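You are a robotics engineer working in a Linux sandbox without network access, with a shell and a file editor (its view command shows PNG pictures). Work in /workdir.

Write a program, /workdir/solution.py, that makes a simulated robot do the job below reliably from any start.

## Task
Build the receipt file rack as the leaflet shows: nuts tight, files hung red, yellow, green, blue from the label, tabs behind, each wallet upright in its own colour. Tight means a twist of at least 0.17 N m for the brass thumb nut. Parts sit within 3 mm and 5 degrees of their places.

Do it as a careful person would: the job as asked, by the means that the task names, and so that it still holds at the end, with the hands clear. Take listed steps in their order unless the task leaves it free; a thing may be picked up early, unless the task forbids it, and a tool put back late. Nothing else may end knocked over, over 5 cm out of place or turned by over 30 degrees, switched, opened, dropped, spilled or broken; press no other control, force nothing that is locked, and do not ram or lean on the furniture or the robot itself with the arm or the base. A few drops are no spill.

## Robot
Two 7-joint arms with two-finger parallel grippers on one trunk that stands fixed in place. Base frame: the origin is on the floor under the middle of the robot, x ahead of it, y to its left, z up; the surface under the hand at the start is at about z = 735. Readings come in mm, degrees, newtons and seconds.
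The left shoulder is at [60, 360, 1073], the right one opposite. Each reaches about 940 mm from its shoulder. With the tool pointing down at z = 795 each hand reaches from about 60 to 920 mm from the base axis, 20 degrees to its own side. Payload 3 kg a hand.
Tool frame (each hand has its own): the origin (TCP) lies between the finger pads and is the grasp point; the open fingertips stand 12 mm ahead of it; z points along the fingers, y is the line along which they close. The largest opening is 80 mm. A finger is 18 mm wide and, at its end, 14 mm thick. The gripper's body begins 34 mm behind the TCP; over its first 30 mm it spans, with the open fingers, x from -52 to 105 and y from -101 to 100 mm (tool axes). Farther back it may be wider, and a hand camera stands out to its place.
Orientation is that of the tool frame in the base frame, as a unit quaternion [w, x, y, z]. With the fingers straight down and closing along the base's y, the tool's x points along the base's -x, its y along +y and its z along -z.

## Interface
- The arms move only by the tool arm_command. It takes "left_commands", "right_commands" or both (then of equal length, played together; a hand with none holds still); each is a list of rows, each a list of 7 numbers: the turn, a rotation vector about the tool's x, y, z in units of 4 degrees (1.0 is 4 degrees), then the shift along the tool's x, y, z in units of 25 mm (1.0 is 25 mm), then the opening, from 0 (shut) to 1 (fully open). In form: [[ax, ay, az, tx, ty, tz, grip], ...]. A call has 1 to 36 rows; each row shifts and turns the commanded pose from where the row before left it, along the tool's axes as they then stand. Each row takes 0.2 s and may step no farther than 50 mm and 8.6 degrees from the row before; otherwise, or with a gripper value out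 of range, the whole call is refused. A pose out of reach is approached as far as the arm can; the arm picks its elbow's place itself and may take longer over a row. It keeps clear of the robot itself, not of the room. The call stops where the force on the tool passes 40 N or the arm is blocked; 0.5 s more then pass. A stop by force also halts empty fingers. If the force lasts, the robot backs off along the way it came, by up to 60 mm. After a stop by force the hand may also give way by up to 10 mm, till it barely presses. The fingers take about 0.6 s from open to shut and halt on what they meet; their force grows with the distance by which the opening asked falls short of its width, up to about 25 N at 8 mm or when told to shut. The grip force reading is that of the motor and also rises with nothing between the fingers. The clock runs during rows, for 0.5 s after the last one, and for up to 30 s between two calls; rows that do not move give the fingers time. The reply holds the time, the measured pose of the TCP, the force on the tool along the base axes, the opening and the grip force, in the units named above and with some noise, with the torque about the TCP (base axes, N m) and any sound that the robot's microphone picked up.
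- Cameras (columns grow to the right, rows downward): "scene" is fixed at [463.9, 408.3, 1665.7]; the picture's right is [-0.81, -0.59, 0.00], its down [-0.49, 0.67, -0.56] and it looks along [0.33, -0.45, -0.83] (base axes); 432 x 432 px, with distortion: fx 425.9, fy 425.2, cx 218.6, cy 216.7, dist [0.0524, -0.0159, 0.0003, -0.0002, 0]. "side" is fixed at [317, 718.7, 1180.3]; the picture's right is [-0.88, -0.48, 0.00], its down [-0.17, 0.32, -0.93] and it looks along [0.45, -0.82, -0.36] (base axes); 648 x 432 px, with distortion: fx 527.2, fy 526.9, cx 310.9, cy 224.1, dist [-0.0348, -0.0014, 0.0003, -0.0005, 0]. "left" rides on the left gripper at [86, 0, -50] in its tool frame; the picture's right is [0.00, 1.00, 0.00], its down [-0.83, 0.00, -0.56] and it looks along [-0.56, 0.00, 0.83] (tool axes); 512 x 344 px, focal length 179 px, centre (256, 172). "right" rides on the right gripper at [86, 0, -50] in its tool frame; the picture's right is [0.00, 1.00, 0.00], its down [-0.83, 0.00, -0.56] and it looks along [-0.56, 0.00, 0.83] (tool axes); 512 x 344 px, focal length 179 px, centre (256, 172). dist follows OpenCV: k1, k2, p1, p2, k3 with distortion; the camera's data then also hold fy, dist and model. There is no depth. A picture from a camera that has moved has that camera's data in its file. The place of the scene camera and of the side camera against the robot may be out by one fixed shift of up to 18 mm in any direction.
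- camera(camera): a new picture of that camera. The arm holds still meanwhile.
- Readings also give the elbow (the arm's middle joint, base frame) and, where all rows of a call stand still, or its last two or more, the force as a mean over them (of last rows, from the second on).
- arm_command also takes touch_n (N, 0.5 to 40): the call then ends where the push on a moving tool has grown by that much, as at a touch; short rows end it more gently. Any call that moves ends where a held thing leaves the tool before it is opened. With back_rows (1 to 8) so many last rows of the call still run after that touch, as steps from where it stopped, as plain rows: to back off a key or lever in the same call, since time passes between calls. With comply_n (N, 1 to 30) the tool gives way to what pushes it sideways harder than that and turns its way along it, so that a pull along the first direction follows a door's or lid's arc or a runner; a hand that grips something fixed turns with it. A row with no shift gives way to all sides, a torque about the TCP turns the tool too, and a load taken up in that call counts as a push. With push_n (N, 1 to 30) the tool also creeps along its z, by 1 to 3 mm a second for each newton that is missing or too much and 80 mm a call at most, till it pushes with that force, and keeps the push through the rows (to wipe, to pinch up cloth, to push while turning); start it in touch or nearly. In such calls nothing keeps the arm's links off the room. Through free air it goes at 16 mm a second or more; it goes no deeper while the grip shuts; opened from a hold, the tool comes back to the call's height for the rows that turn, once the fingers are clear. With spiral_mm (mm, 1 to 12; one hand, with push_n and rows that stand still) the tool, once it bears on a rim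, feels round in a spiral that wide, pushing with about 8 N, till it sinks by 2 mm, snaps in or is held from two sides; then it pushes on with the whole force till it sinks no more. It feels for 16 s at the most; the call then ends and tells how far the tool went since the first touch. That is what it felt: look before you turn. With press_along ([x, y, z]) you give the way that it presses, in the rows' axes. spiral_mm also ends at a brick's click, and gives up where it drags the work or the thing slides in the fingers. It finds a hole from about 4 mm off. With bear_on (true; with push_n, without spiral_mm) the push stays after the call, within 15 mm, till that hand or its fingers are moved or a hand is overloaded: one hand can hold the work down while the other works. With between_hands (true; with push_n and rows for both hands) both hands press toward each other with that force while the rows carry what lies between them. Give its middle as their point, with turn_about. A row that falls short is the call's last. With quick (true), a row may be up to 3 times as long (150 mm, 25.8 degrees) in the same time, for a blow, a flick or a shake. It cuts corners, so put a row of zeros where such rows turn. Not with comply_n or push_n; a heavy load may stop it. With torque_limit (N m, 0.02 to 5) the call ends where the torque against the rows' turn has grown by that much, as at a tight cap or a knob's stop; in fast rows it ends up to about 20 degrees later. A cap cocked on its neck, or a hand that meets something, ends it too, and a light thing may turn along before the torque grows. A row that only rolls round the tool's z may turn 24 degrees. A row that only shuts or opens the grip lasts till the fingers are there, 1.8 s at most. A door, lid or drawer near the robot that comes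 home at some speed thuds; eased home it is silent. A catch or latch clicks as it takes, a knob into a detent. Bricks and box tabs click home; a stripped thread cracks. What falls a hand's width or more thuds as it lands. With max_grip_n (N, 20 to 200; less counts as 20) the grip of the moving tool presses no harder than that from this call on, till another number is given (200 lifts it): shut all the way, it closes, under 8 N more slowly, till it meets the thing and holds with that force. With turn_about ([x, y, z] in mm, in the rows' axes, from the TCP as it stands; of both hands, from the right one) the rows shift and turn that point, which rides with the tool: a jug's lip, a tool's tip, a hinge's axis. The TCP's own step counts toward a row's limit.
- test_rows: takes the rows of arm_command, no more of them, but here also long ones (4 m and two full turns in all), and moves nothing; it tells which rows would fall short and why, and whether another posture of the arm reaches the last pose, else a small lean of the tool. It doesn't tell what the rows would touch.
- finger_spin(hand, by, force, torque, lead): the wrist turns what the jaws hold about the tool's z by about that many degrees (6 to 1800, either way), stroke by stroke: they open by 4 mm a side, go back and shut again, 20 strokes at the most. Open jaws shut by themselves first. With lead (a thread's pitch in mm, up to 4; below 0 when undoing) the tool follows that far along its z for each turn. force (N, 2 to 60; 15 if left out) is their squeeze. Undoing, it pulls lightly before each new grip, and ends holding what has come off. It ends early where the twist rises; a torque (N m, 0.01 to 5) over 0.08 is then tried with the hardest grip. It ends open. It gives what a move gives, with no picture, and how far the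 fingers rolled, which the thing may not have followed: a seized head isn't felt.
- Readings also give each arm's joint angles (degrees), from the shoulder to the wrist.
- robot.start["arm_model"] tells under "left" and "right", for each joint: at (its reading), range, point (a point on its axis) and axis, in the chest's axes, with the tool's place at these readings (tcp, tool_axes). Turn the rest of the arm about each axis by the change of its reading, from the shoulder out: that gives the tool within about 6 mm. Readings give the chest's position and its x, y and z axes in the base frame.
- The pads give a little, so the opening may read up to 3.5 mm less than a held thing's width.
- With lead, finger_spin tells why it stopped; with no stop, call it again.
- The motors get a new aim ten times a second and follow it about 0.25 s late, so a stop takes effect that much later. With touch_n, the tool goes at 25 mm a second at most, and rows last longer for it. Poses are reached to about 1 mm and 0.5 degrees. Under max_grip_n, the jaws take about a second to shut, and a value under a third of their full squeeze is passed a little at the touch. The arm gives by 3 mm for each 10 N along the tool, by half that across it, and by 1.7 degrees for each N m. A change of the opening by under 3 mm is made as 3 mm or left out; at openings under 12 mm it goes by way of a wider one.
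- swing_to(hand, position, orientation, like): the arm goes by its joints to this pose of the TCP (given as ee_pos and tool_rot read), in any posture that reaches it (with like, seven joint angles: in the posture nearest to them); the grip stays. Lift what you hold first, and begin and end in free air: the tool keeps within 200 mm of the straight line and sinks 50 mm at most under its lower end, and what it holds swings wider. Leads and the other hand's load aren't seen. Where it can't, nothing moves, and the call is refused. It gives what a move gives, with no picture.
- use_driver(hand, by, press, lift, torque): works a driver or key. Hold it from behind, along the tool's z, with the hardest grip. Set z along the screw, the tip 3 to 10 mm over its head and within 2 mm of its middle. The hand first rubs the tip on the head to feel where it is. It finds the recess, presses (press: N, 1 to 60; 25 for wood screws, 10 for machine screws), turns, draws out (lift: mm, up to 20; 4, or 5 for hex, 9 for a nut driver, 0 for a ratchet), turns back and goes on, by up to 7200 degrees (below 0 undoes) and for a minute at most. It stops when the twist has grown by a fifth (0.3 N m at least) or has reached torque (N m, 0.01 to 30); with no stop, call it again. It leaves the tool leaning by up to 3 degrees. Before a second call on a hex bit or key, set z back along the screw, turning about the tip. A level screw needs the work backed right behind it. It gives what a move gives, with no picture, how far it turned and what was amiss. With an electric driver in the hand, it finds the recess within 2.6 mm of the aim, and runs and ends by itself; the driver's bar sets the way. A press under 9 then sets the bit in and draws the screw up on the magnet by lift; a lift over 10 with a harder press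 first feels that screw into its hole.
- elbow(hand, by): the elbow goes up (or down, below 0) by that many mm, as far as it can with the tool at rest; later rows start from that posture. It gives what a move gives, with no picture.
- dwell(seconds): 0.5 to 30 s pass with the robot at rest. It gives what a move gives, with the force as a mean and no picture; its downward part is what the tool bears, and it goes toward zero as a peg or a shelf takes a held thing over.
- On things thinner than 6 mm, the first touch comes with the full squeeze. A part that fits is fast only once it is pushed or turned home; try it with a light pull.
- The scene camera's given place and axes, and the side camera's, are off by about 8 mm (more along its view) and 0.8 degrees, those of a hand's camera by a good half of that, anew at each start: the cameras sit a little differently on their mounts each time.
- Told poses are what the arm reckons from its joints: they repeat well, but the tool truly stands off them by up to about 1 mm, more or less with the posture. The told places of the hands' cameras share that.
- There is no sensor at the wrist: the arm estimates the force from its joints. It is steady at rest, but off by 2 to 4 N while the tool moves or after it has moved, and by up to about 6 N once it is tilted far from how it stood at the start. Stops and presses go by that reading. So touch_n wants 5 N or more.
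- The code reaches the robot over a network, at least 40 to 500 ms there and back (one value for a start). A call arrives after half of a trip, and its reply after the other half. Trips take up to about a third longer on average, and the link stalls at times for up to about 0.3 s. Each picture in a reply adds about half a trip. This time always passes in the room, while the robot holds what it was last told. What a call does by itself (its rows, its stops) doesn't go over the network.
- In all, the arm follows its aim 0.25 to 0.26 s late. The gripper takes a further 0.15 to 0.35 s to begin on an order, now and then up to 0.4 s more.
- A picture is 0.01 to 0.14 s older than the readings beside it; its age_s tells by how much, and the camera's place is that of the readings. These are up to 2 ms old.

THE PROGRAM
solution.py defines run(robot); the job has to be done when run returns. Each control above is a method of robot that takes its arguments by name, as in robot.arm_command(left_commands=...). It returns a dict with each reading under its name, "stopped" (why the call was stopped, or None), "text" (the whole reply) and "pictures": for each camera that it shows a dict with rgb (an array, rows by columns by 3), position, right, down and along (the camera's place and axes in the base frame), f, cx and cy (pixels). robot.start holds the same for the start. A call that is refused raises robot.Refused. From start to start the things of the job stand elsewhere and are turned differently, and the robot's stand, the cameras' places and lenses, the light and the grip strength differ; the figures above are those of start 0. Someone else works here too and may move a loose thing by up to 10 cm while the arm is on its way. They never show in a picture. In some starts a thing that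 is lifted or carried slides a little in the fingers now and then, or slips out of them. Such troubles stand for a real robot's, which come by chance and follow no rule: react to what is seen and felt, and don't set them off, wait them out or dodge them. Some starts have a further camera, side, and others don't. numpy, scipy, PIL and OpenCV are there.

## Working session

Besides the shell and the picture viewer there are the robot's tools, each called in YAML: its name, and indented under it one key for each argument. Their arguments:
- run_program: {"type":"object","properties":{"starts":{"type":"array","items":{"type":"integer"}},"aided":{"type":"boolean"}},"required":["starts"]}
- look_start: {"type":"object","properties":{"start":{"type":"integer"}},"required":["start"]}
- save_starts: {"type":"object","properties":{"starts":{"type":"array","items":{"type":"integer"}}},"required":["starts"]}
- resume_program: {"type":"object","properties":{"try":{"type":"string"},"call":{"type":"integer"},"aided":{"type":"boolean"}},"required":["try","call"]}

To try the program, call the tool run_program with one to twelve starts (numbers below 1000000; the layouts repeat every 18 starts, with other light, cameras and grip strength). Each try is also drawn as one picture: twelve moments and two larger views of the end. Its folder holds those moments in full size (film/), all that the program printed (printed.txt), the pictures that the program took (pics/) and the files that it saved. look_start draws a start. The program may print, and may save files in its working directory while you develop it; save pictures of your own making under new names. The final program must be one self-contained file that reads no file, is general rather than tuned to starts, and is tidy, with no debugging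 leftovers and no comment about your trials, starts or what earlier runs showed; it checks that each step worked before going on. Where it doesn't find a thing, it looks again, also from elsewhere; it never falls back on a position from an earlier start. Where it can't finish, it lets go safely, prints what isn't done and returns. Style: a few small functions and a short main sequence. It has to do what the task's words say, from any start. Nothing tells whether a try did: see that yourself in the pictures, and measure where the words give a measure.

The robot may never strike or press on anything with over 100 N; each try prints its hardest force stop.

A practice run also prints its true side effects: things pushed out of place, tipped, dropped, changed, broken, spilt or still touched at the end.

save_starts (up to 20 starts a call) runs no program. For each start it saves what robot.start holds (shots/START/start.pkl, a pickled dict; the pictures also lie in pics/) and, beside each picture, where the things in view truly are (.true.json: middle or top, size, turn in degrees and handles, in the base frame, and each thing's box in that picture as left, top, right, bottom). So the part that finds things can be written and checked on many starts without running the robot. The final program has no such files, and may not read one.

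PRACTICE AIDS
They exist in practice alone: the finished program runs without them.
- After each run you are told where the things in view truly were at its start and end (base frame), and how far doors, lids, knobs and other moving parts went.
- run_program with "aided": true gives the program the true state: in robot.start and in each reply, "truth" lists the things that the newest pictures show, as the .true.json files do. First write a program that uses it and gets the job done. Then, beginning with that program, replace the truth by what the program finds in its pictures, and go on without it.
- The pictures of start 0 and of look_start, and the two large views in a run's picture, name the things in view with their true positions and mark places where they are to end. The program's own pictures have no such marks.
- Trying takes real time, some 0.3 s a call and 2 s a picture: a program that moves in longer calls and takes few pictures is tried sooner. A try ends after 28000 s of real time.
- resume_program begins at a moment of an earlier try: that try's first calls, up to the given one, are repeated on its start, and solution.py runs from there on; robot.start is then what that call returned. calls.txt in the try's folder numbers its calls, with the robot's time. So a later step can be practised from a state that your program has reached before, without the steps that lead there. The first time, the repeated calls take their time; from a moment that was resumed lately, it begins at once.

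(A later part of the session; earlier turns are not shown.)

run_program:
  starts: [145,146,147,148,149,150,151,152,153,154,155,156]

```text
start 145: the program ran to its end; ended at 1783 s after 1030 calls; force stops 0; side effects: none; picture: runs/079_start145/film.png
truly, at the start (base frame, mm): granite weight middle [612.0, -281.0, 759.0], turned 171.0 degrees; square post middle [720.0, -168.0, 826.0], turned -90.0 degrees; square post middle [775.0, -168.0, 826.0], turned -90.0 degrees; square post middle [830.0, -168.0, 826.0], turned -90.0 degrees; square post middle [885.0, -168.0, 826.0], turned -90.0 degrees; file rail middle [610.0, 14.0, 755.0], turned -90.0 degrees; file rail middle [657.0, 14.0, 755.0], turned -90.0 degrees; red receipt file middle [795.0, 287.0, 817.0], turned 0.0 degrees; red paper wallet middle [810.0, -283.0, 812.0], turned 0.0 degrees; yellow receipt file middle [795.0, 419.0, 817.0], turned 0.0 degrees; yellow paper wallet middle [810.0, -387.0, 812.0], turned 0.0 degrees; green receipt file middle [795.0, 221.0, 817.0], turned 0.0 degrees; green paper wallet middle [810.0, -231.0, 812.0], turned 0.0 degrees; blue receipt file middle [795.0, 353.0, 817.0], turned 0.0 degrees; blue paper wallet middle [810.0, -335.0, 812.0], turned 0.0 degrees; brass thumb nut middle [630.0, 379.0, 751.0], turned -90.0 degrees
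truly, at the end (base frame, mm): granite weight middle [802.0, 13.0, 765.0], turned -90.0 degrees; square post middle [854.0, 119.0, 832.0], turned -92.0 degrees; square post middle [691.0, 119.0, 832.0], turned -92.0 degrees; square post middle [690.0, -93.0, 832.0], turned -93.0 degrees; square post middle [854.0, -93.0, 832.0], turned -93.0 degrees; file rail middle [772.0, -93.0, 905.0], turned -179.0 degrees; file rail middle [772.0, 119.0, 905.0], turned 1.0 degrees; red receipt file middle [721.0, 13.0, 863.0], turned -90.0 degrees; red paper wallet middle [721.0, 13.0, 862.0], turned 90.0 degrees; yellow receipt file middle [755.0, 14.0, 863.0], turned -90.0 degrees; yellow paper wallet middle [754.0, 13.0, 862.0], turned 90.0 degrees; green receipt file middle [789.0, 13.0, 863.0], turned -90.0 degrees; green paper wallet middle [788.0, 12.0, 862.0], turned 90.0 degrees; blue receipt file middle [823.0, 13.0, 863.0], turned -90.0 degrees; blue paper wallet middle [824.0, 12.0, 862.0], turned 89.0 degrees; brass thumb nut middle [690.0, -93.0, 915.0], turned -50.0 degrees
the far left nut: the nut slipped out of the fingers
the yellow wallet: the yellow wallet slipped out of the fingers
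the yellow wallet: the yellow wallet slipped out of the fingers

start 146: the program ran to its end; ended at 1872 s after 1088 calls; force stops 1, the hardest at 40 N; side effects: none; picture: runs/079_start146/film.png
truly, at the start (base frame, mm): granite weight middle [663.0, -397.0, 759.0], turned -99.0 degrees; square post middle [720.0, -268.0, 826.0], turned -90.0 degrees; square post middle [775.0, -268.0, 826.0], turned -90.0 degrees; square post middle [830.0, -268.0, 826.0], turned -90.0 degrees; square post middle [885.0, -268.0, 826.0], turned -90.0 degrees; file rail middle [610.0, -86.0, 755.0], turned -90.0 degrees; file rail middle [657.0, -86.0, 755.0], turned -90.0 degrees; red receipt file middle [795.0, 187.0, 817.0], turned 0.0 degrees; red paper wallet middle [810.0, -383.0, 812.0], turned 0.0 degrees; yellow receipt file middle [795.0, 319.0, 817.0], turned 0.0 degrees; yellow paper wallet middle [810.0, -487.0, 812.0], turned 0.0 degrees; green receipt file middle [795.0, 121.0, 817.0], turned 0.0 degrees; green paper wallet middle [810.0, -331.0, 812.0], turned 0.0 degrees; blue receipt file middle [795.0, 253.0, 817.0], turned 0.0 degrees; blue paper wallet middle [810.0, -435.0, 812.0], turned 0.0 degrees; brass thumb nut middle [639.0, 283.0, 751.0], turned -100.0 degrees
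truly, at the end (base frame, mm): granite weight middle [802.0, -87.0, 765.0], turned 90.0 degrees; square post middle [855.0, 19.0, 832.0], turned -92.0 degrees; square post middle [691.0, 19.0, 832.0], turned -93.0 degrees; square post middle [690.0, -193.0, 832.0], turned -93.0 degrees; square post middle [854.0, -193.0, 832.0], turned -92.0 degrees; file rail middle [771.0, -193.0, 905.0], turned -179.0 degrees; file rail middle [774.0, 19.0, 905.0], turned 1.0 degrees; red receipt file middle [721.0, -87.0, 863.0], turned -90.0 degrees; red paper wallet middle [722.0, -87.0, 862.0], turned 89.0 degrees; yellow receipt file middle [756.0, -88.0, 863.0], turned -91.0 degrees; yellow paper wallet middle [754.0, -87.0, 862.0], turned 90.0 degrees; green receipt file middle [788.0, -87.0, 863.0], turned -90.0 degrees; green paper wallet middle [793.0, -87.0, 862.0], turned 88.0 degrees; blue receipt file middle [823.0, -88.0, 863.0], turned -90.0 degrees; blue paper wallet middle [824.0, -87.0, 862.0], turned 89.0 degrees; brass thumb nut middle [691.0, 19.0, 915.0], turned -103.0 degrees
the far right nut: the nut slipped out of the fingers
the far right nut: the nut slipped out of the fingers
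the blue file: the blue file slipped out of the fingers

start 147: the program ran to its end; ended at 1753 s after 932 calls; force stops 0; side effects: none; picture: runs/079_start147/film.png
truly, at the start (base frame, mm): granite weight middle [672.0, -371.0, 759.0], turned -108.0 degrees; square post middle [720.0, -168.0, 826.0], turned -90.0 degrees; square post middle [775.0, -168.0, 826.0], turned -90.0 degrees; square post middle [830.0, -168.0, 826.0], turned -90.0 degrees; square post middle [885.0, -168.0, 826.0], turned -90.0 degrees; file rail middle [610.0, 14.0, 755.0], turned -90.0 degrees; file rail middle [657.0, 14.0, 755.0], turned -90.0 degrees; red receipt file middle [795.0, 287.0, 817.0], turned 0.0 degrees; red paper wallet middle [810.0, -283.0, 812.0], turned 0.0 degrees; yellow receipt file middle [795.0, 419.0, 817.0], turned 0.0 degrees; yellow paper wallet middle [810.0, -387.0, 812.0], turned 0.0 degrees; green receipt file middle [795.0, 221.0, 817.0], turned 0.0 degrees; green paper wallet middle [810.0, -231.0, 812.0], turned 0.0 degrees; blue receipt file middle [795.0, 353.0, 817.0], turned 0.0 degrees; blue paper wallet middle [810.0, -335.0, 812.0], turned 0.0 degrees; brass thumb nut middle [630.0, 379.0, 751.0], turned -90.0 degrees
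truly, at the end (base frame, mm): granite weight middle [803.0, 12.0, 765.0], turned -90.0 degrees; square post middle [855.0, 118.0, 832.0], turned -91.0 degrees; square post middle [691.0, 117.0, 832.0], turned -93.0 degrees; square post middle [691.0, -95.0, 832.0], turned -93.0 degrees; square post middle [855.0, -94.0, 832.0], turned -92.0 degrees; file rail middle [772.0, -95.0, 905.0], turned -179.0 degrees; file rail middle [772.0, 117.0, 905.0], turned 1.0 degrees; red receipt file middle [722.0, 11.0, 863.0], turned -90.0 degrees; red paper wallet middle [722.0, 11.0, 862.0], turned 90.0 degrees; yellow receipt file middle [755.0, 11.0, 863.0], turned -90.0 degrees; yellow paper wallet middle [756.0, 12.0, 862.0], turned 90.0 degrees; green receipt file middle [790.0, 11.0, 863.0], turned -90.0 degrees; green paper wallet middle [789.0, 10.0, 862.0], turned 90.0 degrees; blue receipt file middle [824.0, 10.0, 863.0], turned -90.0 degrees; blue paper wallet middle [824.0, 10.0, 862.0], turned 90.0 degrees; brass thumb nut middle [692.0, -95.0, 915.0], turned -40.0 degrees

start 148: the program ran to its end; ended at 2211 s after 1126 calls; force stops 0; side effects: none; picture: runs/079_start148/film.png
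truly, at the start (base frame, mm): granite weight middle [645.0, -433.0, 759.0], turned -115.0 degrees; square post middle [720.0, -218.0, 826.0], turned -90.0 degrees; square post middle [775.0, -218.0, 826.0], turned -90.0 degrees; square post middle [830.0, -218.0, 826.0], turned -90.0 degrees; square post middle [885.0, -218.0, 826.0], turned -90.0 degrees; file rail middle [610.0, -36.0, 755.0], turned -90.0 degrees; file rail middle [657.0, -36.0, 755.0], turned -90.0 degrees; red receipt file middle [795.0, 237.0, 817.0], turned 0.0 degrees; red paper wallet middle [810.0, -333.0, 812.0], turned 0.0 degrees; yellow receipt file middle [795.0, 369.0, 817.0], turned 0.0 degrees; yellow paper wallet middle [810.0, -437.0, 812.0], turned 0.0 degrees; green receipt file middle [795.0, 171.0, 817.0], turned 0.0 degrees; green paper wallet middle [810.0, -281.0, 812.0], turned 0.0 degrees; blue receipt file middle [795.0, 303.0, 817.0], turned 0.0 degrees; blue paper wallet middle [810.0, -385.0, 812.0], turned 0.0 degrees; brass thumb nut middle [630.0, 329.0, 751.0], turned -90.0 degrees
truly, at the end (base frame, mm): granite weight middle [802.0, -37.0, 765.0], turned -90.0 degrees; square post middle [855.0, 69.0, 832.0], turned -93.0 degrees; square post middle [691.0, 69.0, 832.0], turned -93.0 degrees; square post middle [690.0, -143.0, 832.0], turned -93.0 degrees; square post middle [854.0, -143.0, 832.0], turned -92.0 degrees; file rail middle [771.0, -143.0, 905.0], turned -179.0 degrees; file rail middle [773.0, 69.0, 905.0], turned 1.0 degrees; red receipt file middle [721.0, -36.0, 863.0], turned -90.0 degrees; red paper wallet middle [721.0, -37.0, 862.0], turned 90.0 degrees; yellow receipt file middle [755.0, -37.0, 863.0], turned -91.0 degrees;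 yellow paper wallet middle [756.0, -37.0, 862.0], turned 90.0 degrees; green receipt file middle [789.0, -37.0, 863.0], turned -90.0 degrees; green paper wallet middle [789.0, -37.0, 862.0], turned 90.0 degrees; blue receipt file middle [824.0, -35.0, 863.0], turned -90.0 degrees; blue paper wallet middle [823.0, -34.0, 862.0], turned 90.0 degrees; brass thumb nut middle [690.0, -143.0, 915.0], turned -46.0 degrees
the weight: the weight does not lie flat in its pocket

start 149: the program ran to its end; ended at 1569 s after 919 calls; force stops 0; side effects: none; picture: runs/079_start149/film.png
truly, at the start (base frame, mm): granite weight middle [626.0, -325.0, 759.0], turned 152.0 degrees; square post middle [720.0, -168.0, 826.0], turned -90.0 degrees; square post middle [775.0, -168.0, 826.0], turned -90.0 degrees; square post middle [830.0, -168.0, 826.0], turned -90.0 degrees; square post middle [885.0, -168.0, 826.0], turned -90.0 degrees; file rail middle [610.0, 14.0, 755.0], turned -90.0 degrees; file rail middle [657.0, 14.0, 755.0], turned -90.0 degrees; red receipt file middle [795.0, 287.0, 817.0], turned 0.0 degrees; red paper wallet middle [810.0, -283.0, 812.0], turned 0.0 degrees; yellow receipt file middle [795.0, 419.0, 817.0], turned 0.0 degrees; yellow paper wallet middle [810.0, -387.0, 812.0], turned 0.0 degrees; green receipt file middle [795.0, 221.0, 817.0], turned 0.0 degrees; green paper wallet middle [810.0, -231.0, 812.0], turned 0.0 degrees; blue receipt file middle [795.0, 353.0, 817.0], turned 0.0 degrees; blue paper wallet middle [810.0, -335.0, 812.0], turned 0.0 degrees; brass thumb nut middle [630.0, 379.0, 751.0], turned -90.0 degrees
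truly, at the end (base frame, mm): granite weight middle [803.0, 12.0, 765.0], turned -90.0 degrees; square post middle [855.0, 119.0, 832.0], turned -92.0 degrees; square post middle [691.0, 119.0, 832.0], turned -93.0 degrees; square post middle [690.0, -93.0, 832.0], turned -93.0 degrees; square post middle [854.0, -93.0, 832.0], turned -93.0 degrees; file rail middle [771.0, -93.0, 905.0], turned -179.0 degrees; file rail middle [773.0, 119.0, 905.0], turned 1.0 degrees; red receipt file middle [721.0, 13.0, 863.0], turned -90.0 degrees; red paper wallet middle [721.0, 12.0, 862.0], turned 90.0 degrees; yellow receipt file middle [756.0, 11.0, 863.0], turned -90.0 degrees; yellow paper wallet middle [756.0, 12.0, 862.0], turned 90.0 degrees; green receipt file middle [790.0, 12.0, 863.0], turned -90.0 degrees; green paper wallet middle [791.0, 12.0, 862.0], turned 90.0 degrees; blue receipt file middle [824.0, 12.0, 863.0], turned -90.0 degrees; blue paper wallet middle [823.0, 13.0, 862.0], turned 90.0 degrees; brass thumb nut middle [690.0, -93.0, 915.0], turned -50.0 degrees

start 150: the program ran to its end; ended at 1625 s after 939 calls; force stops 0; side effects: none; picture: runs/079_start150/film.png
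truly, at the start (base frame, mm): granite weight middle [644.0, -354.0, 759.0], turned 119.0 degrees; square post middle [720.0, -168.0, 826.0], turned -90.0 degrees; square post middle [775.0, -168.0, 826.0], turned -90.0 degrees; square post middle [830.0, -168.0, 826.0], turned -90.0 degrees; square post middle [885.0, -168.0, 826.0], turned -90.0 degrees; file rail middle [610.0, 14.0, 755.0], turned -90.0 degrees; file rail middle [657.0, 14.0, 755.0], turned -90.0 degrees; red receipt file middle [795.0, 287.0, 817.0], turned 0.0 degrees; red paper wallet middle [810.0, -283.0, 812.0], turned 0.0 degrees; yellow receipt file middle [795.0, 419.0, 817.0], turned 0.0 degrees; yellow paper wallet middle [810.0, -387.0, 812.0], turned 0.0 degrees; green receipt file middle [795.0, 221.0, 817.0], turned 0.0 degrees; green paper wallet middle [810.0, -231.0, 812.0], turned 0.0 degrees; blue receipt file middle [795.0, 353.0, 817.0], turned 0.0 degrees; blue paper wallet middle [810.0, -335.0, 812.0], turned 0.0 degrees; brass thumb nut middle [642.0, 397.0, 751.0], turned 102.0 degrees
truly, at the end (base frame, mm): granite weight middle [802.0, 10.0, 765.0], turned -90.0 degrees; square post middle [855.0, 117.0, 832.0], turned -92.0 degrees; square post middle [691.0, 118.0, 832.0], turned -93.0 degrees; square post middle [689.0, -94.0, 832.0], turned -93.0 degrees; square post middle [853.0, -96.0, 832.0], turned -92.0 degrees; file rail middle [770.0, -95.0, 905.0], turned -180.0 degrees; file rail middle [773.0, 116.0, 905.0], turned 0.0 degrees; red receipt file middle [721.0, 12.0, 863.0], turned -91.0 degrees; red paper wallet middle [723.0, 12.0, 862.0], turned 89.0 degrees; yellow receipt file middle [755.0, 11.0, 863.0], turned -90.0 degrees; yellow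 paper wallet middle [756.0, 11.0, 862.0], turned 90.0 degrees; green receipt file middle [789.0, 12.0, 863.0], turned -90.0 degrees; green paper wallet middle [790.0, 12.0, 862.0], turned 89.0 degrees; blue receipt file middle [823.0, 9.0, 863.0], turned -90.0 degrees; blue paper wallet middle [823.0, 9.0, 862.0], turned 90.0 degrees; brass thumb nut middle [689.0, -95.0, 915.0], turned 144.0 degrees

start 151: the program ran to its end; ended at 1738 s after 1026 calls; force stops 0; side effects: none; picture: runs/079_start151/film.png
truly, at the start (base frame, mm): granite weight middle [617.0, -306.0, 759.0], turned -13.0 degrees; square post middle [720.0, -168.0, 826.0], turned -90.0 degrees; square post middle [775.0, -168.0, 826.0], turned -90.0 degrees; square post middle [830.0, -168.0, 826.0], turned -90.0 degrees; square post middle [885.0, -168.0, 826.0], turned -90.0 degrees; file rail middle [610.0, 14.0, 755.0], turned -90.0 degrees; file rail middle [657.0, 14.0, 755.0], turned -90.0 degrees; red receipt file middle [795.0, 287.0, 817.0], turned 0.0 degrees; red paper wallet middle [810.0, -283.0, 812.0], turned 0.0 degrees; yellow receipt file middle [795.0, 419.0, 817.0], turned 0.0 degrees; yellow paper wallet middle [810.0, -387.0, 812.0], turned 0.0 degrees; green receipt file middle [795.0, 221.0, 817.0], turned 0.0 degrees; green paper wallet middle [810.0, -231.0, 812.0], turned 0.0 degrees; blue receipt file middle [795.0, 353.0, 817.0], turned 0.0 degrees; blue paper wallet middle [810.0, -335.0, 812.0], turned 0.0 degrees; brass thumb nut middle [630.0, 379.0, 751.0], turned -90.0 degrees
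truly, at the end (base frame, mm): granite weight middle [802.0, 12.0, 765.0], turned 90.0 degrees; square post middle [854.0, 118.0, 832.0], turned -92.0 degrees; square post middle [690.0, 117.0, 832.0], turned -93.0 degrees; square post middle [691.0, -95.0, 832.0], turned -93.0 degrees; square post middle [854.0, -94.0, 832.0], turned -92.0 degrees; file rail middle [772.0, -94.0, 905.0], turned -179.0 degrees; file rail middle [772.0, 118.0, 905.0], turned 1.0 degrees; red receipt file middle [721.0, 13.0, 863.0], turned -90.0 degrees; red paper wallet middle [720.0, 11.0, 862.0], turned 90.0 degrees; yellow receipt file middle [756.0, 11.0, 863.0], turned -90.0 degrees; yellow paper wallet middle [755.0, 11.0, 862.0], turned 90.0 degrees; green receipt file middle [790.0, 11.0, 863.0], turned -90.0 degrees; green paper wallet middle [789.0, 11.0, 862.0], turned 90.0 degrees; blue receipt file middle [823.0, 11.0, 863.0], turned -90.0 degrees; blue paper wallet middle [822.0, 11.0, 862.0], turned 91.0 degrees; brass thumb nut middle [854.0, 118.0, 915.0], turned -87.0 degrees
the far left nut: the nut is not in sight
the near right nut: the nut lies where the fingers have no room

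start 152: the program ran to its end; ended at 1677 s after 981 calls; force stops 0; side effects: none; picture: runs/079_start152/film.png
truly, at the start (base frame, mm): granite weight middle [623.0, -286.0, 759.0], turned -12.0 degrees; square post middle [720.0, -118.0, 826.0], turned -90.0 degrees; square post middle [775.0, -118.0, 826.0], turned -90.0 degrees; square post middle [830.0, -118.0, 826.0], turned -90.0 degrees; square post middle [885.0, -118.0, 826.0], turned -90.0 degrees; file rail middle [610.0, 64.0, 755.0], turned -90.0 degrees; file rail middle [657.0, 64.0, 755.0], turned -90.0 degrees; red receipt file middle [795.0, 337.0, 817.0], turned 0.0 degrees; red paper wallet middle [810.0, -233.0, 812.0], turned 0.0 degrees; yellow receipt file middle [795.0, 469.0, 817.0], turned 0.0 degrees; yellow paper wallet middle [810.0, -337.0, 812.0], turned 0.0 degrees; green receipt file middle [795.0, 271.0, 817.0], turned 0.0 degrees; green paper wallet middle [810.0, -181.0, 812.0], turned 0.0 degrees; blue receipt file middle [795.0, 403.0, 817.0], turned 0.0 degrees; blue paper wallet middle [810.0, -285.0, 812.0], turned 0.0 degrees; brass thumb nut middle [630.0, 429.0, 751.0], turned -90.0 degrees
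truly, at the end (base frame, mm): granite weight middle [803.0, 61.0, 765.0], turned 90.0 degrees; square post middle [854.0, 168.0, 832.0], turned -92.0 degrees; square post middle [690.0, 167.0, 832.0], turned -92.0 degrees; square post middle [690.0, -44.0, 832.0], turned -93.0 degrees; square post middle [854.0, -45.0, 832.0], turned -93.0 degrees; file rail middle [771.0, -45.0, 905.0], turned -180.0 degrees; file rail middle [773.0, 167.0, 905.0], turned 1.0 degrees; red receipt file middle [720.0, 62.0, 863.0], turned -90.0 degrees; red paper wallet middle [719.0, 61.0, 862.0], turned 90.0 degrees; yellow receipt file middle [755.0, 61.0, 863.0], turned -90.0 degrees; yellow paper wallet middle [754.0, 62.0, 862.0], turned 90.0 degrees; green receipt file middle [789.0, 62.0, 863.0], turned -90.0 degrees; green paper wallet middle [789.0, 61.0, 862.0], turned 90.0 degrees; blue receipt file middle [823.0, 62.0, 863.0], turned -90.0 degrees; blue paper wallet middle [823.0, 62.0, 862.0], turned 90.0 degrees; brass thumb nut middle [690.0, -44.0, 915.0], turned -42.0 degrees

start 153: the program ran to its end; ended at 1304 s after 751 calls; force stops 0; side effects: none; picture: runs/079_start153/film.png
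truly, at the start (base frame, mm): granite weight middle [634.0, -324.0, 759.0], turned 3.0 degrees; square post middle [720.0, -168.0, 826.0], turned -90.0 degrees; square post middle [775.0, -168.0, 826.0], turned -90.0 degrees; square post middle [830.0, -168.0, 826.0], turned -90.0 degrees; square post middle [885.0, -168.0, 826.0], turned -90.0 degrees; file rail middle [610.0, 14.0, 755.0], turned -90.0 degrees; file rail middle [657.0, 14.0, 755.0], turned -90.0 degrees; red receipt file middle [795.0, 287.0, 817.0], turned 0.0 degrees; red paper wallet middle [810.0, -283.0, 812.0], turned 0.0 degrees; yellow receipt file middle [795.0, 419.0, 817.0], turned 0.0 degrees; yellow paper wallet middle [810.0, -387.0, 812.0], turned 0.0 degrees; green receipt file middle [795.0, 221.0, 817.0], turned 0.0 degrees; green paper wallet middle [810.0, -231.0, 812.0], turned 0.0 degrees; blue receipt file middle [795.0, 353.0, 817.0], turned 0.0 degrees; blue paper wallet middle [810.0, -335.0, 812.0], turned 0.0 degrees; brass thumb nut middle [618.0, 398.0, 751.0], turned 65.0 degrees
truly, at the end (base frame, mm): granite weight middle [802.0, 11.0, 765.0], turned 90.0 degrees; square post middle [855.0, 117.0, 832.0], turned -92.0 degrees; square post middle [691.0, 118.0, 832.0], turned -93.0 degrees; square post middle [690.0, -94.0, 832.0], turned -90.0 degrees; square post middle [854.0, -95.0, 832.0], turned -93.0 degrees; file rail middle [771.0, -94.0, 905.0], turned -180.0 degrees; file rail middle [772.0, 117.0, 905.0], turned 1.0 degrees; red receipt file middle [795.0, 287.0, 817.0], turned 0.0 degrees; red paper wallet middle [810.0, -283.0, 812.0], turned 0.0 degrees; yellow receipt file middle [795.0, 419.0, 817.0], turned 0.0 degrees; yellow paper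 wallet middle [810.0, -387.0, 812.0], turned 0.0 degrees; green receipt file middle [795.0, 221.0, 817.0], turned 0.0 degrees; green paper wallet middle [810.0, -231.0, 812.0], turned 0.0 degrees; blue receipt file middle [795.0, 353.0, 817.0], turned 0.0 degrees; blue paper wallet middle [810.0, -335.0, 812.0], turned 0.0 degrees; brass thumb nut middle [855.0, 117.0, 915.0], turned 69.0 degrees
the far left nut: the grip closed to 0.0 mm on a part of 22 mm
the near right nut: the nut lies where the fingers have no room
the near right nut: the nut lies where the hands cannot get at it
the near right nut: the nut lies where the hands cannot get at it
the near right nut: the nut lies where the hands cannot get at it
the near right nut: the nut lies where the hands cannot get at it
the near right nut: the nut lies where the hands cannot get at it
the near right nut: the nut lies where the hands cannot get at it
the near right nut: the nut is nowhere in sight
the near right nut: the nut lies where the hands cannot get at it
NOT DONE the near right nut

start 154: the program ran to its end; ended at 1786 s after 977 calls; force stops 0; side effects: none; picture: runs/079_start154/film.png
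truly, at the start (base frame, mm): granite weight middle [644.0, -322.0, 759.0], turned 55.0 degrees; square post middle [720.0, -168.0, 826.0], turned -90.0 degrees; square post middle [775.0, -168.0, 826.0], turned -90.0 degrees; square post middle [830.0, -168.0, 826.0], turned -90.0 degrees; square post middle [885.0, -168.0, 826.0], turned -90.0 degrees; file rail middle [610.0, 14.0, 755.0], turned -90.0 degrees; file rail middle [657.0, 14.0, 755.0], turned -90.0 degrees; red receipt file middle [795.0, 287.0, 817.0], turned 0.0 degrees; red paper wallet middle [810.0, -283.0, 812.0], turned 0.0 degrees; yellow receipt file middle [795.0, 419.0, 817.0], turned 0.0 degrees; yellow paper wallet middle [810.0, -387.0, 812.0], turned 0.0 degrees; green receipt file middle [795.0, 221.0, 817.0], turned 0.0 degrees; green paper wallet middle [810.0, -231.0, 812.0], turned 0.0 degrees; blue receipt file middle [795.0, 353.0, 817.0], turned 0.0 degrees; blue paper wallet middle [810.0, -335.0, 812.0], turned 0.0 degrees; brass thumb nut middle [630.0, 379.0, 751.0], turned -90.0 degrees
truly, at the end (base frame, mm): granite weight middle [802.0, 13.0, 765.0], turned 90.0 degrees; square post middle [854.0, 118.0, 832.0], turned -92.0 degrees; square post middle [690.0, 119.0, 832.0], turned -93.0 degrees; square post middle [690.0, -93.0, 832.0], turned -93.0 degrees; square post middle [854.0, -94.0, 832.0], turned -92.0 degrees; file rail middle [771.0, -93.0, 905.0], turned -179.0 degrees; file rail middle [773.0, 118.0, 905.0], turned 1.0 degrees; red receipt file middle [720.0, 13.0, 863.0], turned -90.0 degrees; red paper wallet middle [721.0, 12.0, 862.0], turned 90.0 degrees; yellow receipt file middle [755.0, 13.0, 863.0], turned -90.0 degrees; yellow paper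 wallet middle [755.0, 14.0, 862.0], turned 90.0 degrees; green receipt file middle [789.0, 12.0, 863.0], turned -90.0 degrees; green paper wallet middle [789.0, 12.0, 862.0], turned 90.0 degrees; blue receipt file middle [824.0, 11.0, 863.0], turned -91.0 degrees; blue paper wallet middle [824.0, 12.0, 862.0], turned 90.0 degrees; brass thumb nut middle [690.0, -93.0, 915.0], turned -36.0 degrees

start 155: the program ran to its end; ended at 2013 s after 1195 calls; force stops 0; side effects: none; picture: runs/079_start155/film.png
truly, at the start (base frame, mm): granite weight middle [638.0, -258.0, 759.0], turned -114.0 degrees; square post middle [720.0, -168.0, 826.0], turned -90.0 degrees; square post middle [775.0, -168.0, 826.0], turned -90.0 degrees; square post middle [830.0, -168.0, 826.0], turned -90.0 degrees; square post middle [885.0, -168.0, 826.0], turned -90.0 degrees; file rail middle [610.0, 14.0, 755.0], turned -90.0 degrees; file rail middle [657.0, 14.0, 755.0], turned -90.0 degrees; red receipt file middle [795.0, 287.0, 817.0], turned 0.0 degrees; red paper wallet middle [810.0, -283.0, 812.0], turned 0.0 degrees; yellow receipt file middle [795.0, 419.0, 817.0], turned 0.0 degrees; yellow paper wallet middle [810.0, -387.0, 812.0], turned 0.0 degrees; green receipt file middle [795.0, 221.0, 817.0], turned 0.0 degrees; green paper wallet middle [810.0, -231.0, 812.0], turned 0.0 degrees; blue receipt file middle [795.0, 353.0, 817.0], turned 0.0 degrees; blue paper wallet middle [810.0, -335.0, 812.0], turned 0.0 degrees; brass thumb nut middle [630.0, 379.0, 751.0], turned -90.0 degrees
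truly, at the end (base frame, mm): granite weight middle [802.0, 12.0, 765.0], turned -90.0 degrees; square post middle [854.0, 118.0, 832.0], turned -92.0 degrees; square post middle [690.0, 118.0, 832.0], turned -92.0 degrees; square post middle [690.0, -94.0, 832.0], turned -93.0 degrees; square post middle [854.0, -94.0, 832.0], turned -92.0 degrees; file rail middle [772.0, -94.0, 905.0], turned -179.0 degrees; file rail middle [773.0, 118.0, 905.0], turned 1.0 degrees; red receipt file middle [721.0, 11.0, 863.0], turned -90.0 degrees; red paper wallet middle [721.0, 11.0, 862.0], turned 90.0 degrees; yellow receipt file middle [755.0, 11.0, 863.0], turned -90.0 degrees; yellow paper wallet middle [754.0, 11.0, 862.0], turned 90.0 degrees; green receipt file middle [789.0, 12.0, 863.0], turned -90.0 degrees; green paper wallet middle [790.0, 10.0, 862.0], turned 89.0 degrees; blue receipt file middle [822.0, 12.0, 863.0], turned -90.0 degrees; blue paper wallet middle [823.0, 12.0, 862.0], turned 90.0 degrees; brass thumb nut middle [854.0, -94.0, 915.0], turned -43.0 degrees
the far left nut: the nut slipped out of the fingers
the near right nut: the nut slipped out of the fingers

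start 156: the program ran to its end; ended at 1785 s after 927 calls; force stops 0; side effects: none; picture: runs/079_start156/film.png
truly, at the start (base frame, mm): granite weight middle [640.0, -326.0, 759.0], turned -90.0 degrees; square post middle [720.0, -218.0, 826.0], turned -90.0 degrees; square post middle [775.0, -218.0, 826.0], turned -90.0 degrees; square post middle [830.0, -218.0, 826.0], turned -90.0 degrees; square post middle [885.0, -218.0, 826.0], turned -90.0 degrees; file rail middle [610.0, -36.0, 755.0], turned -90.0 degrees; file rail middle [657.0, -36.0, 755.0], turned -90.0 degrees; red receipt file middle [795.0, 237.0, 817.0], turned 0.0 degrees; red paper wallet middle [810.0, -333.0, 812.0], turned 0.0 degrees; yellow receipt file middle [795.0, 369.0, 817.0], turned 0.0 degrees; yellow paper wallet middle [810.0, -437.0, 812.0], turned 0.0 degrees; green receipt file middle [795.0, 171.0, 817.0], turned 0.0 degrees; green paper wallet middle [810.0, -281.0, 812.0], turned 0.0 degrees; blue receipt file middle [795.0, 303.0, 817.0], turned 0.0 degrees; blue paper wallet middle [810.0, -385.0, 812.0], turned 0.0 degrees; brass thumb nut middle [630.0, 329.0, 751.0], turned -90.0 degrees
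truly, at the end (base frame, mm): granite weight middle [802.0, -38.0, 765.0], turned 90.0 degrees; square post middle [854.0, 68.0, 832.0], turned -92.0 degrees; square post middle [690.0, 68.0, 832.0], turned -93.0 degrees; square post middle [690.0, -144.0, 832.0], turned -93.0 degrees; square post middle [854.0, -144.0, 832.0], turned -93.0 degrees; file rail middle [771.0, -144.0, 905.0], turned -180.0 degrees; file rail middle [772.0, 68.0, 905.0], turned 1.0 degrees; red receipt file middle [722.0, -38.0, 863.0], turned -90.0 degrees; red paper wallet middle [722.0, -37.0, 862.0], turned 90.0 degrees; yellow receipt file middle [756.0, -39.0, 863.0], turned -90.0 degrees; yellow paper wallet middle [756.0, -39.0, 862.0], turned 90.0 degrees; green receipt file middle [789.0, -39.0, 863.0], turned -90.0 degrees; green paper wallet middle [790.0, -40.0, 862.0], turned 90.0 degrees; blue receipt file middle [823.0, -40.0, 863.0], turned -90.0 degrees; blue paper wallet middle [824.0, -40.0, 862.0], turned 90.0 degrees; brass thumb nut middle [690.0, -144.0, 915.0], turned -58.0 degrees
```

```bash
cd /workdir; cat dev/cfg.py; cat runs/079_start153/log.txt | cut -c1-220 | tail -80
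```

```text
LAST=None
[574] swing left [ 0.2   0.2  -0.15] 0.36 [0.6, -19.8, 0.6, 144.6, 0.6, 55.3, 0.8]
[584] match nut [578, 581, 584] [675.32 204.56 753.78  -2.19   0.01  -0.22] 1.0 1.0 0.73
[593] match nut [587, 590, 593, 578, 581, 584] [675.79 204.71 752.21   6.38   2.22  -0.45] 0.93 0.93 0.85
[593] flips [0.53 0.53 2.96 2.96]
[593] hunted nut [675.58 204.73 757.46   6.38   2.22  -0.45] 2.27
[595] swing left [-0.1  -0.1   0.35] 0.4 [0.2, -20.1, 1.2, 144.9, 0.2, 55.0, 1.0]
[595] the near right nut: the nut lies where the hands cannot get at it
[595]   where recover:1821 <- attempt:1866
[595] REPORT left [ 480.  350. 1040.   -0.    0.    0.] False
[595] REPORT right [ 480. -350. 1040.    0.    0.    0.] False
[596] TRUTH []
[607] match nut [601, 604, 607] [ 675.16  204.67  754.26 -126.15   -0.04   -0.06] 0.99 0.99 0.68
[616] match nut [610, 613, 616, 601, 604, 607] [ 675.45  204.85  752.7  -126.59   -0.11    0.65] 0.93 0.93 0.83
[616] flips [0.05 0.05 3.45 3.45]
[616] hunted nut [675.4  204.88 757.95  -6.59   0.62  -0.23] 0.66
[618] swing left [-0.1  -1.1  -0.35] 0.38 [-0.2, -20.1, 1.7, 145.0, 0.6, 54.9, 1.1]
[618] the near right nut: the nut lies where the hands cannot get at it
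[618]   where recover:1821 <- attempt:1866
[618] REPORT left [ 480.  349. 1040.    0.    0.    0.] False
[618] REPORT right [ 480. -350. 1040.    0.    0.    0.] False
[619] TRUTH []
[630] match nut [624, 627, 630] [675.29 204.96 753.09 -10.38   0.1   -1.02] 0.99 0.99 0.81
[639] match nut [633, 636, 639, 624, 627, 630] [675.07 204.71 752.99   3.68   0.38  -0.99] 0.93 0.93 0.86
[639] flips [0.24 0.24 3.74 3.74]
[639] hunted nut [675.03 204.79 758.23   3.68   0.38  -0.99] 1.07
[641] swing left [-0.6  -0.4  -0.15] 0.28 [0.5, -20.1, 1.0, 144.8, 0.1, 55.2, 1.5]
[641] the near right nut: the nut lies where the hands cannot get at it
[641]   where recover:1821 <- attempt:1866
[641] REPORT left [ 479.  350. 1040.    0.    0.    0.] False
[641] REPORT right [ 480. -350. 1040.    0.    0.    0.] False
[642] TRUTH []
[653] match nut [647, 650, 653] [675.24 204.71 753.22   7.98   0.42   1.14] 0.99 0.99 0.73
[662] match nut [656, 659, 662, 647, 650, 653] [675.27 204.76 752.76  18.05   0.61  -0.3 ] 0.92 0.92 0.83
[662] flips [0.01 0.01 3.51 3.51]
[662] hunted nut [675.21 204.77 758.01   3.05   0.66  -0.13] 0.68
[664] swing left [-0.4   0.    0.15] 0.28 [0.0, -20.1, 1.3, 144.9, 0.8, 55.1, 0.6]
[664] the near right nut: the nut lies where the hands cannot get at it
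[664]   where recover:1821 <- attempt:1866
[664] REPORT left [ 480.  350. 1040.   -0.    0.   -0.] False
[664] REPORT right [ 480. -350. 1040.    0.    0.    0.] False
[665] TRUTH []
[676] match nut [670, 673, 676] [674.98 204.35 753.66  -6.33   0.     0.14] 1.0 1.0 0.76
[685] match nut [679, 682, 685, 670, 673, 676] [674.77 204.52 753.29 -18.6    0.21  -0.39] 0.93 0.93 0.85
[685] flips [0.54 0.54 3.96 3.96]
[685] hunted nut [674.77 204.56 758.54  -3.6    0.11  -0.43] 0.44
[687] swing left [-0.3  -0.3   0.25] 0.36 [0.8, -20.0, 0.7, 144.8, 0.0, 55.1, 1.4]
[687] the near right nut: the nut lies where the hands cannot get at it
[687]   where recover:1821 <- attempt:1866
[687] REPORT left [ 480.  350. 1040.   -0.    0.    0.] False
[687] REPORT right [ 480. -350. 1040.    0.    0.    0.] False
[688] TRUTH []
[699] match nut [693, 696, 699] [675.19 204.8  753.96  -8.68   0.08  -0.41] 0.99 0.99 0.71
[708] match nut [702, 705, 708, 693, 696, 699] [675.25 204.96 752.75   6.28   0.51  -0.27] 0.93 0.93 0.81
[708] flips [0.  0.  3.5 3.5]
[708] hunted nut [675.2  204.98 758.     6.28   0.51  -0.27] 0.57
[710] swing left [-0.5  -0.2  -0.05] 0.36 [0.1, -20.2, 1.3, 145.0, 0.5, 54.9, 0.9]
[710] the near right nut: the nut lies where the hands cannot get at it
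[710]   where recover:1821 <- attempt:1866
[710] REPORT left [ 480.  350. 1040.   -0.    0.    0.] False
[710] REPORT right [ 480. -350. 1040.    0.    0.    0.] False
[711] TRUTH []
[722] match nut [716, 719, 722] [ 847.24  -95.23  920.65  -44.05   89.83 -108.45] 0.5 0.39 0.46
[722] the near right nut: the nut is nowhere in sight
[722]   where recover:1815 <- attempt:1866
[722] REPORT left [ 480.  350. 1040.   -0.    0.    0.] False
[722] REPORT right [ 696.  -93. 1023.   -0.   -0.   -0.] False
[723] TRUTH []
[727] swing right [ 0.   -0.66 -0.3 ] 0.16 [-1.0, -20.0, 2.2, 144.7, 0.8, 55.3, 0.7]
[736] match nut [730, 733, 736] [674.68 204.69 754.67  -4.34   0.22  -0.21] 0.99 0.99 0.78
[745] match nut [739, 742, 745, 730, 733, 736] [675.12 204.82 752.95   4.34   0.69  -0.08] 0.92 0.92 0.87
[745] flips [0.2 0.2 3.7 3.7]
[745] hunted nut [675.05 204.82 758.2    4.34   0.69  -0.08] 0.7
[747] swing left [-0.1  -0.2  -0.75] 0.26 [-0.3, -19.9, 1.7, 144.8, 0.5, 55.1, 1.1]
[747] the near right nut: the nut lies where the hands cannot get at it
[747]   where recover:1821 <- attempt:1866
[747] REPORT left [ 480.  350. 1039.    0.    0.    0.] False
[747] REPORT right [ 480. -351. 1040.   -0.    0.   -0.] False
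[748] TRUTH []
[748] NOT DONE the near right nut
[751] == checkpoint end call 751 t 1304.2
```

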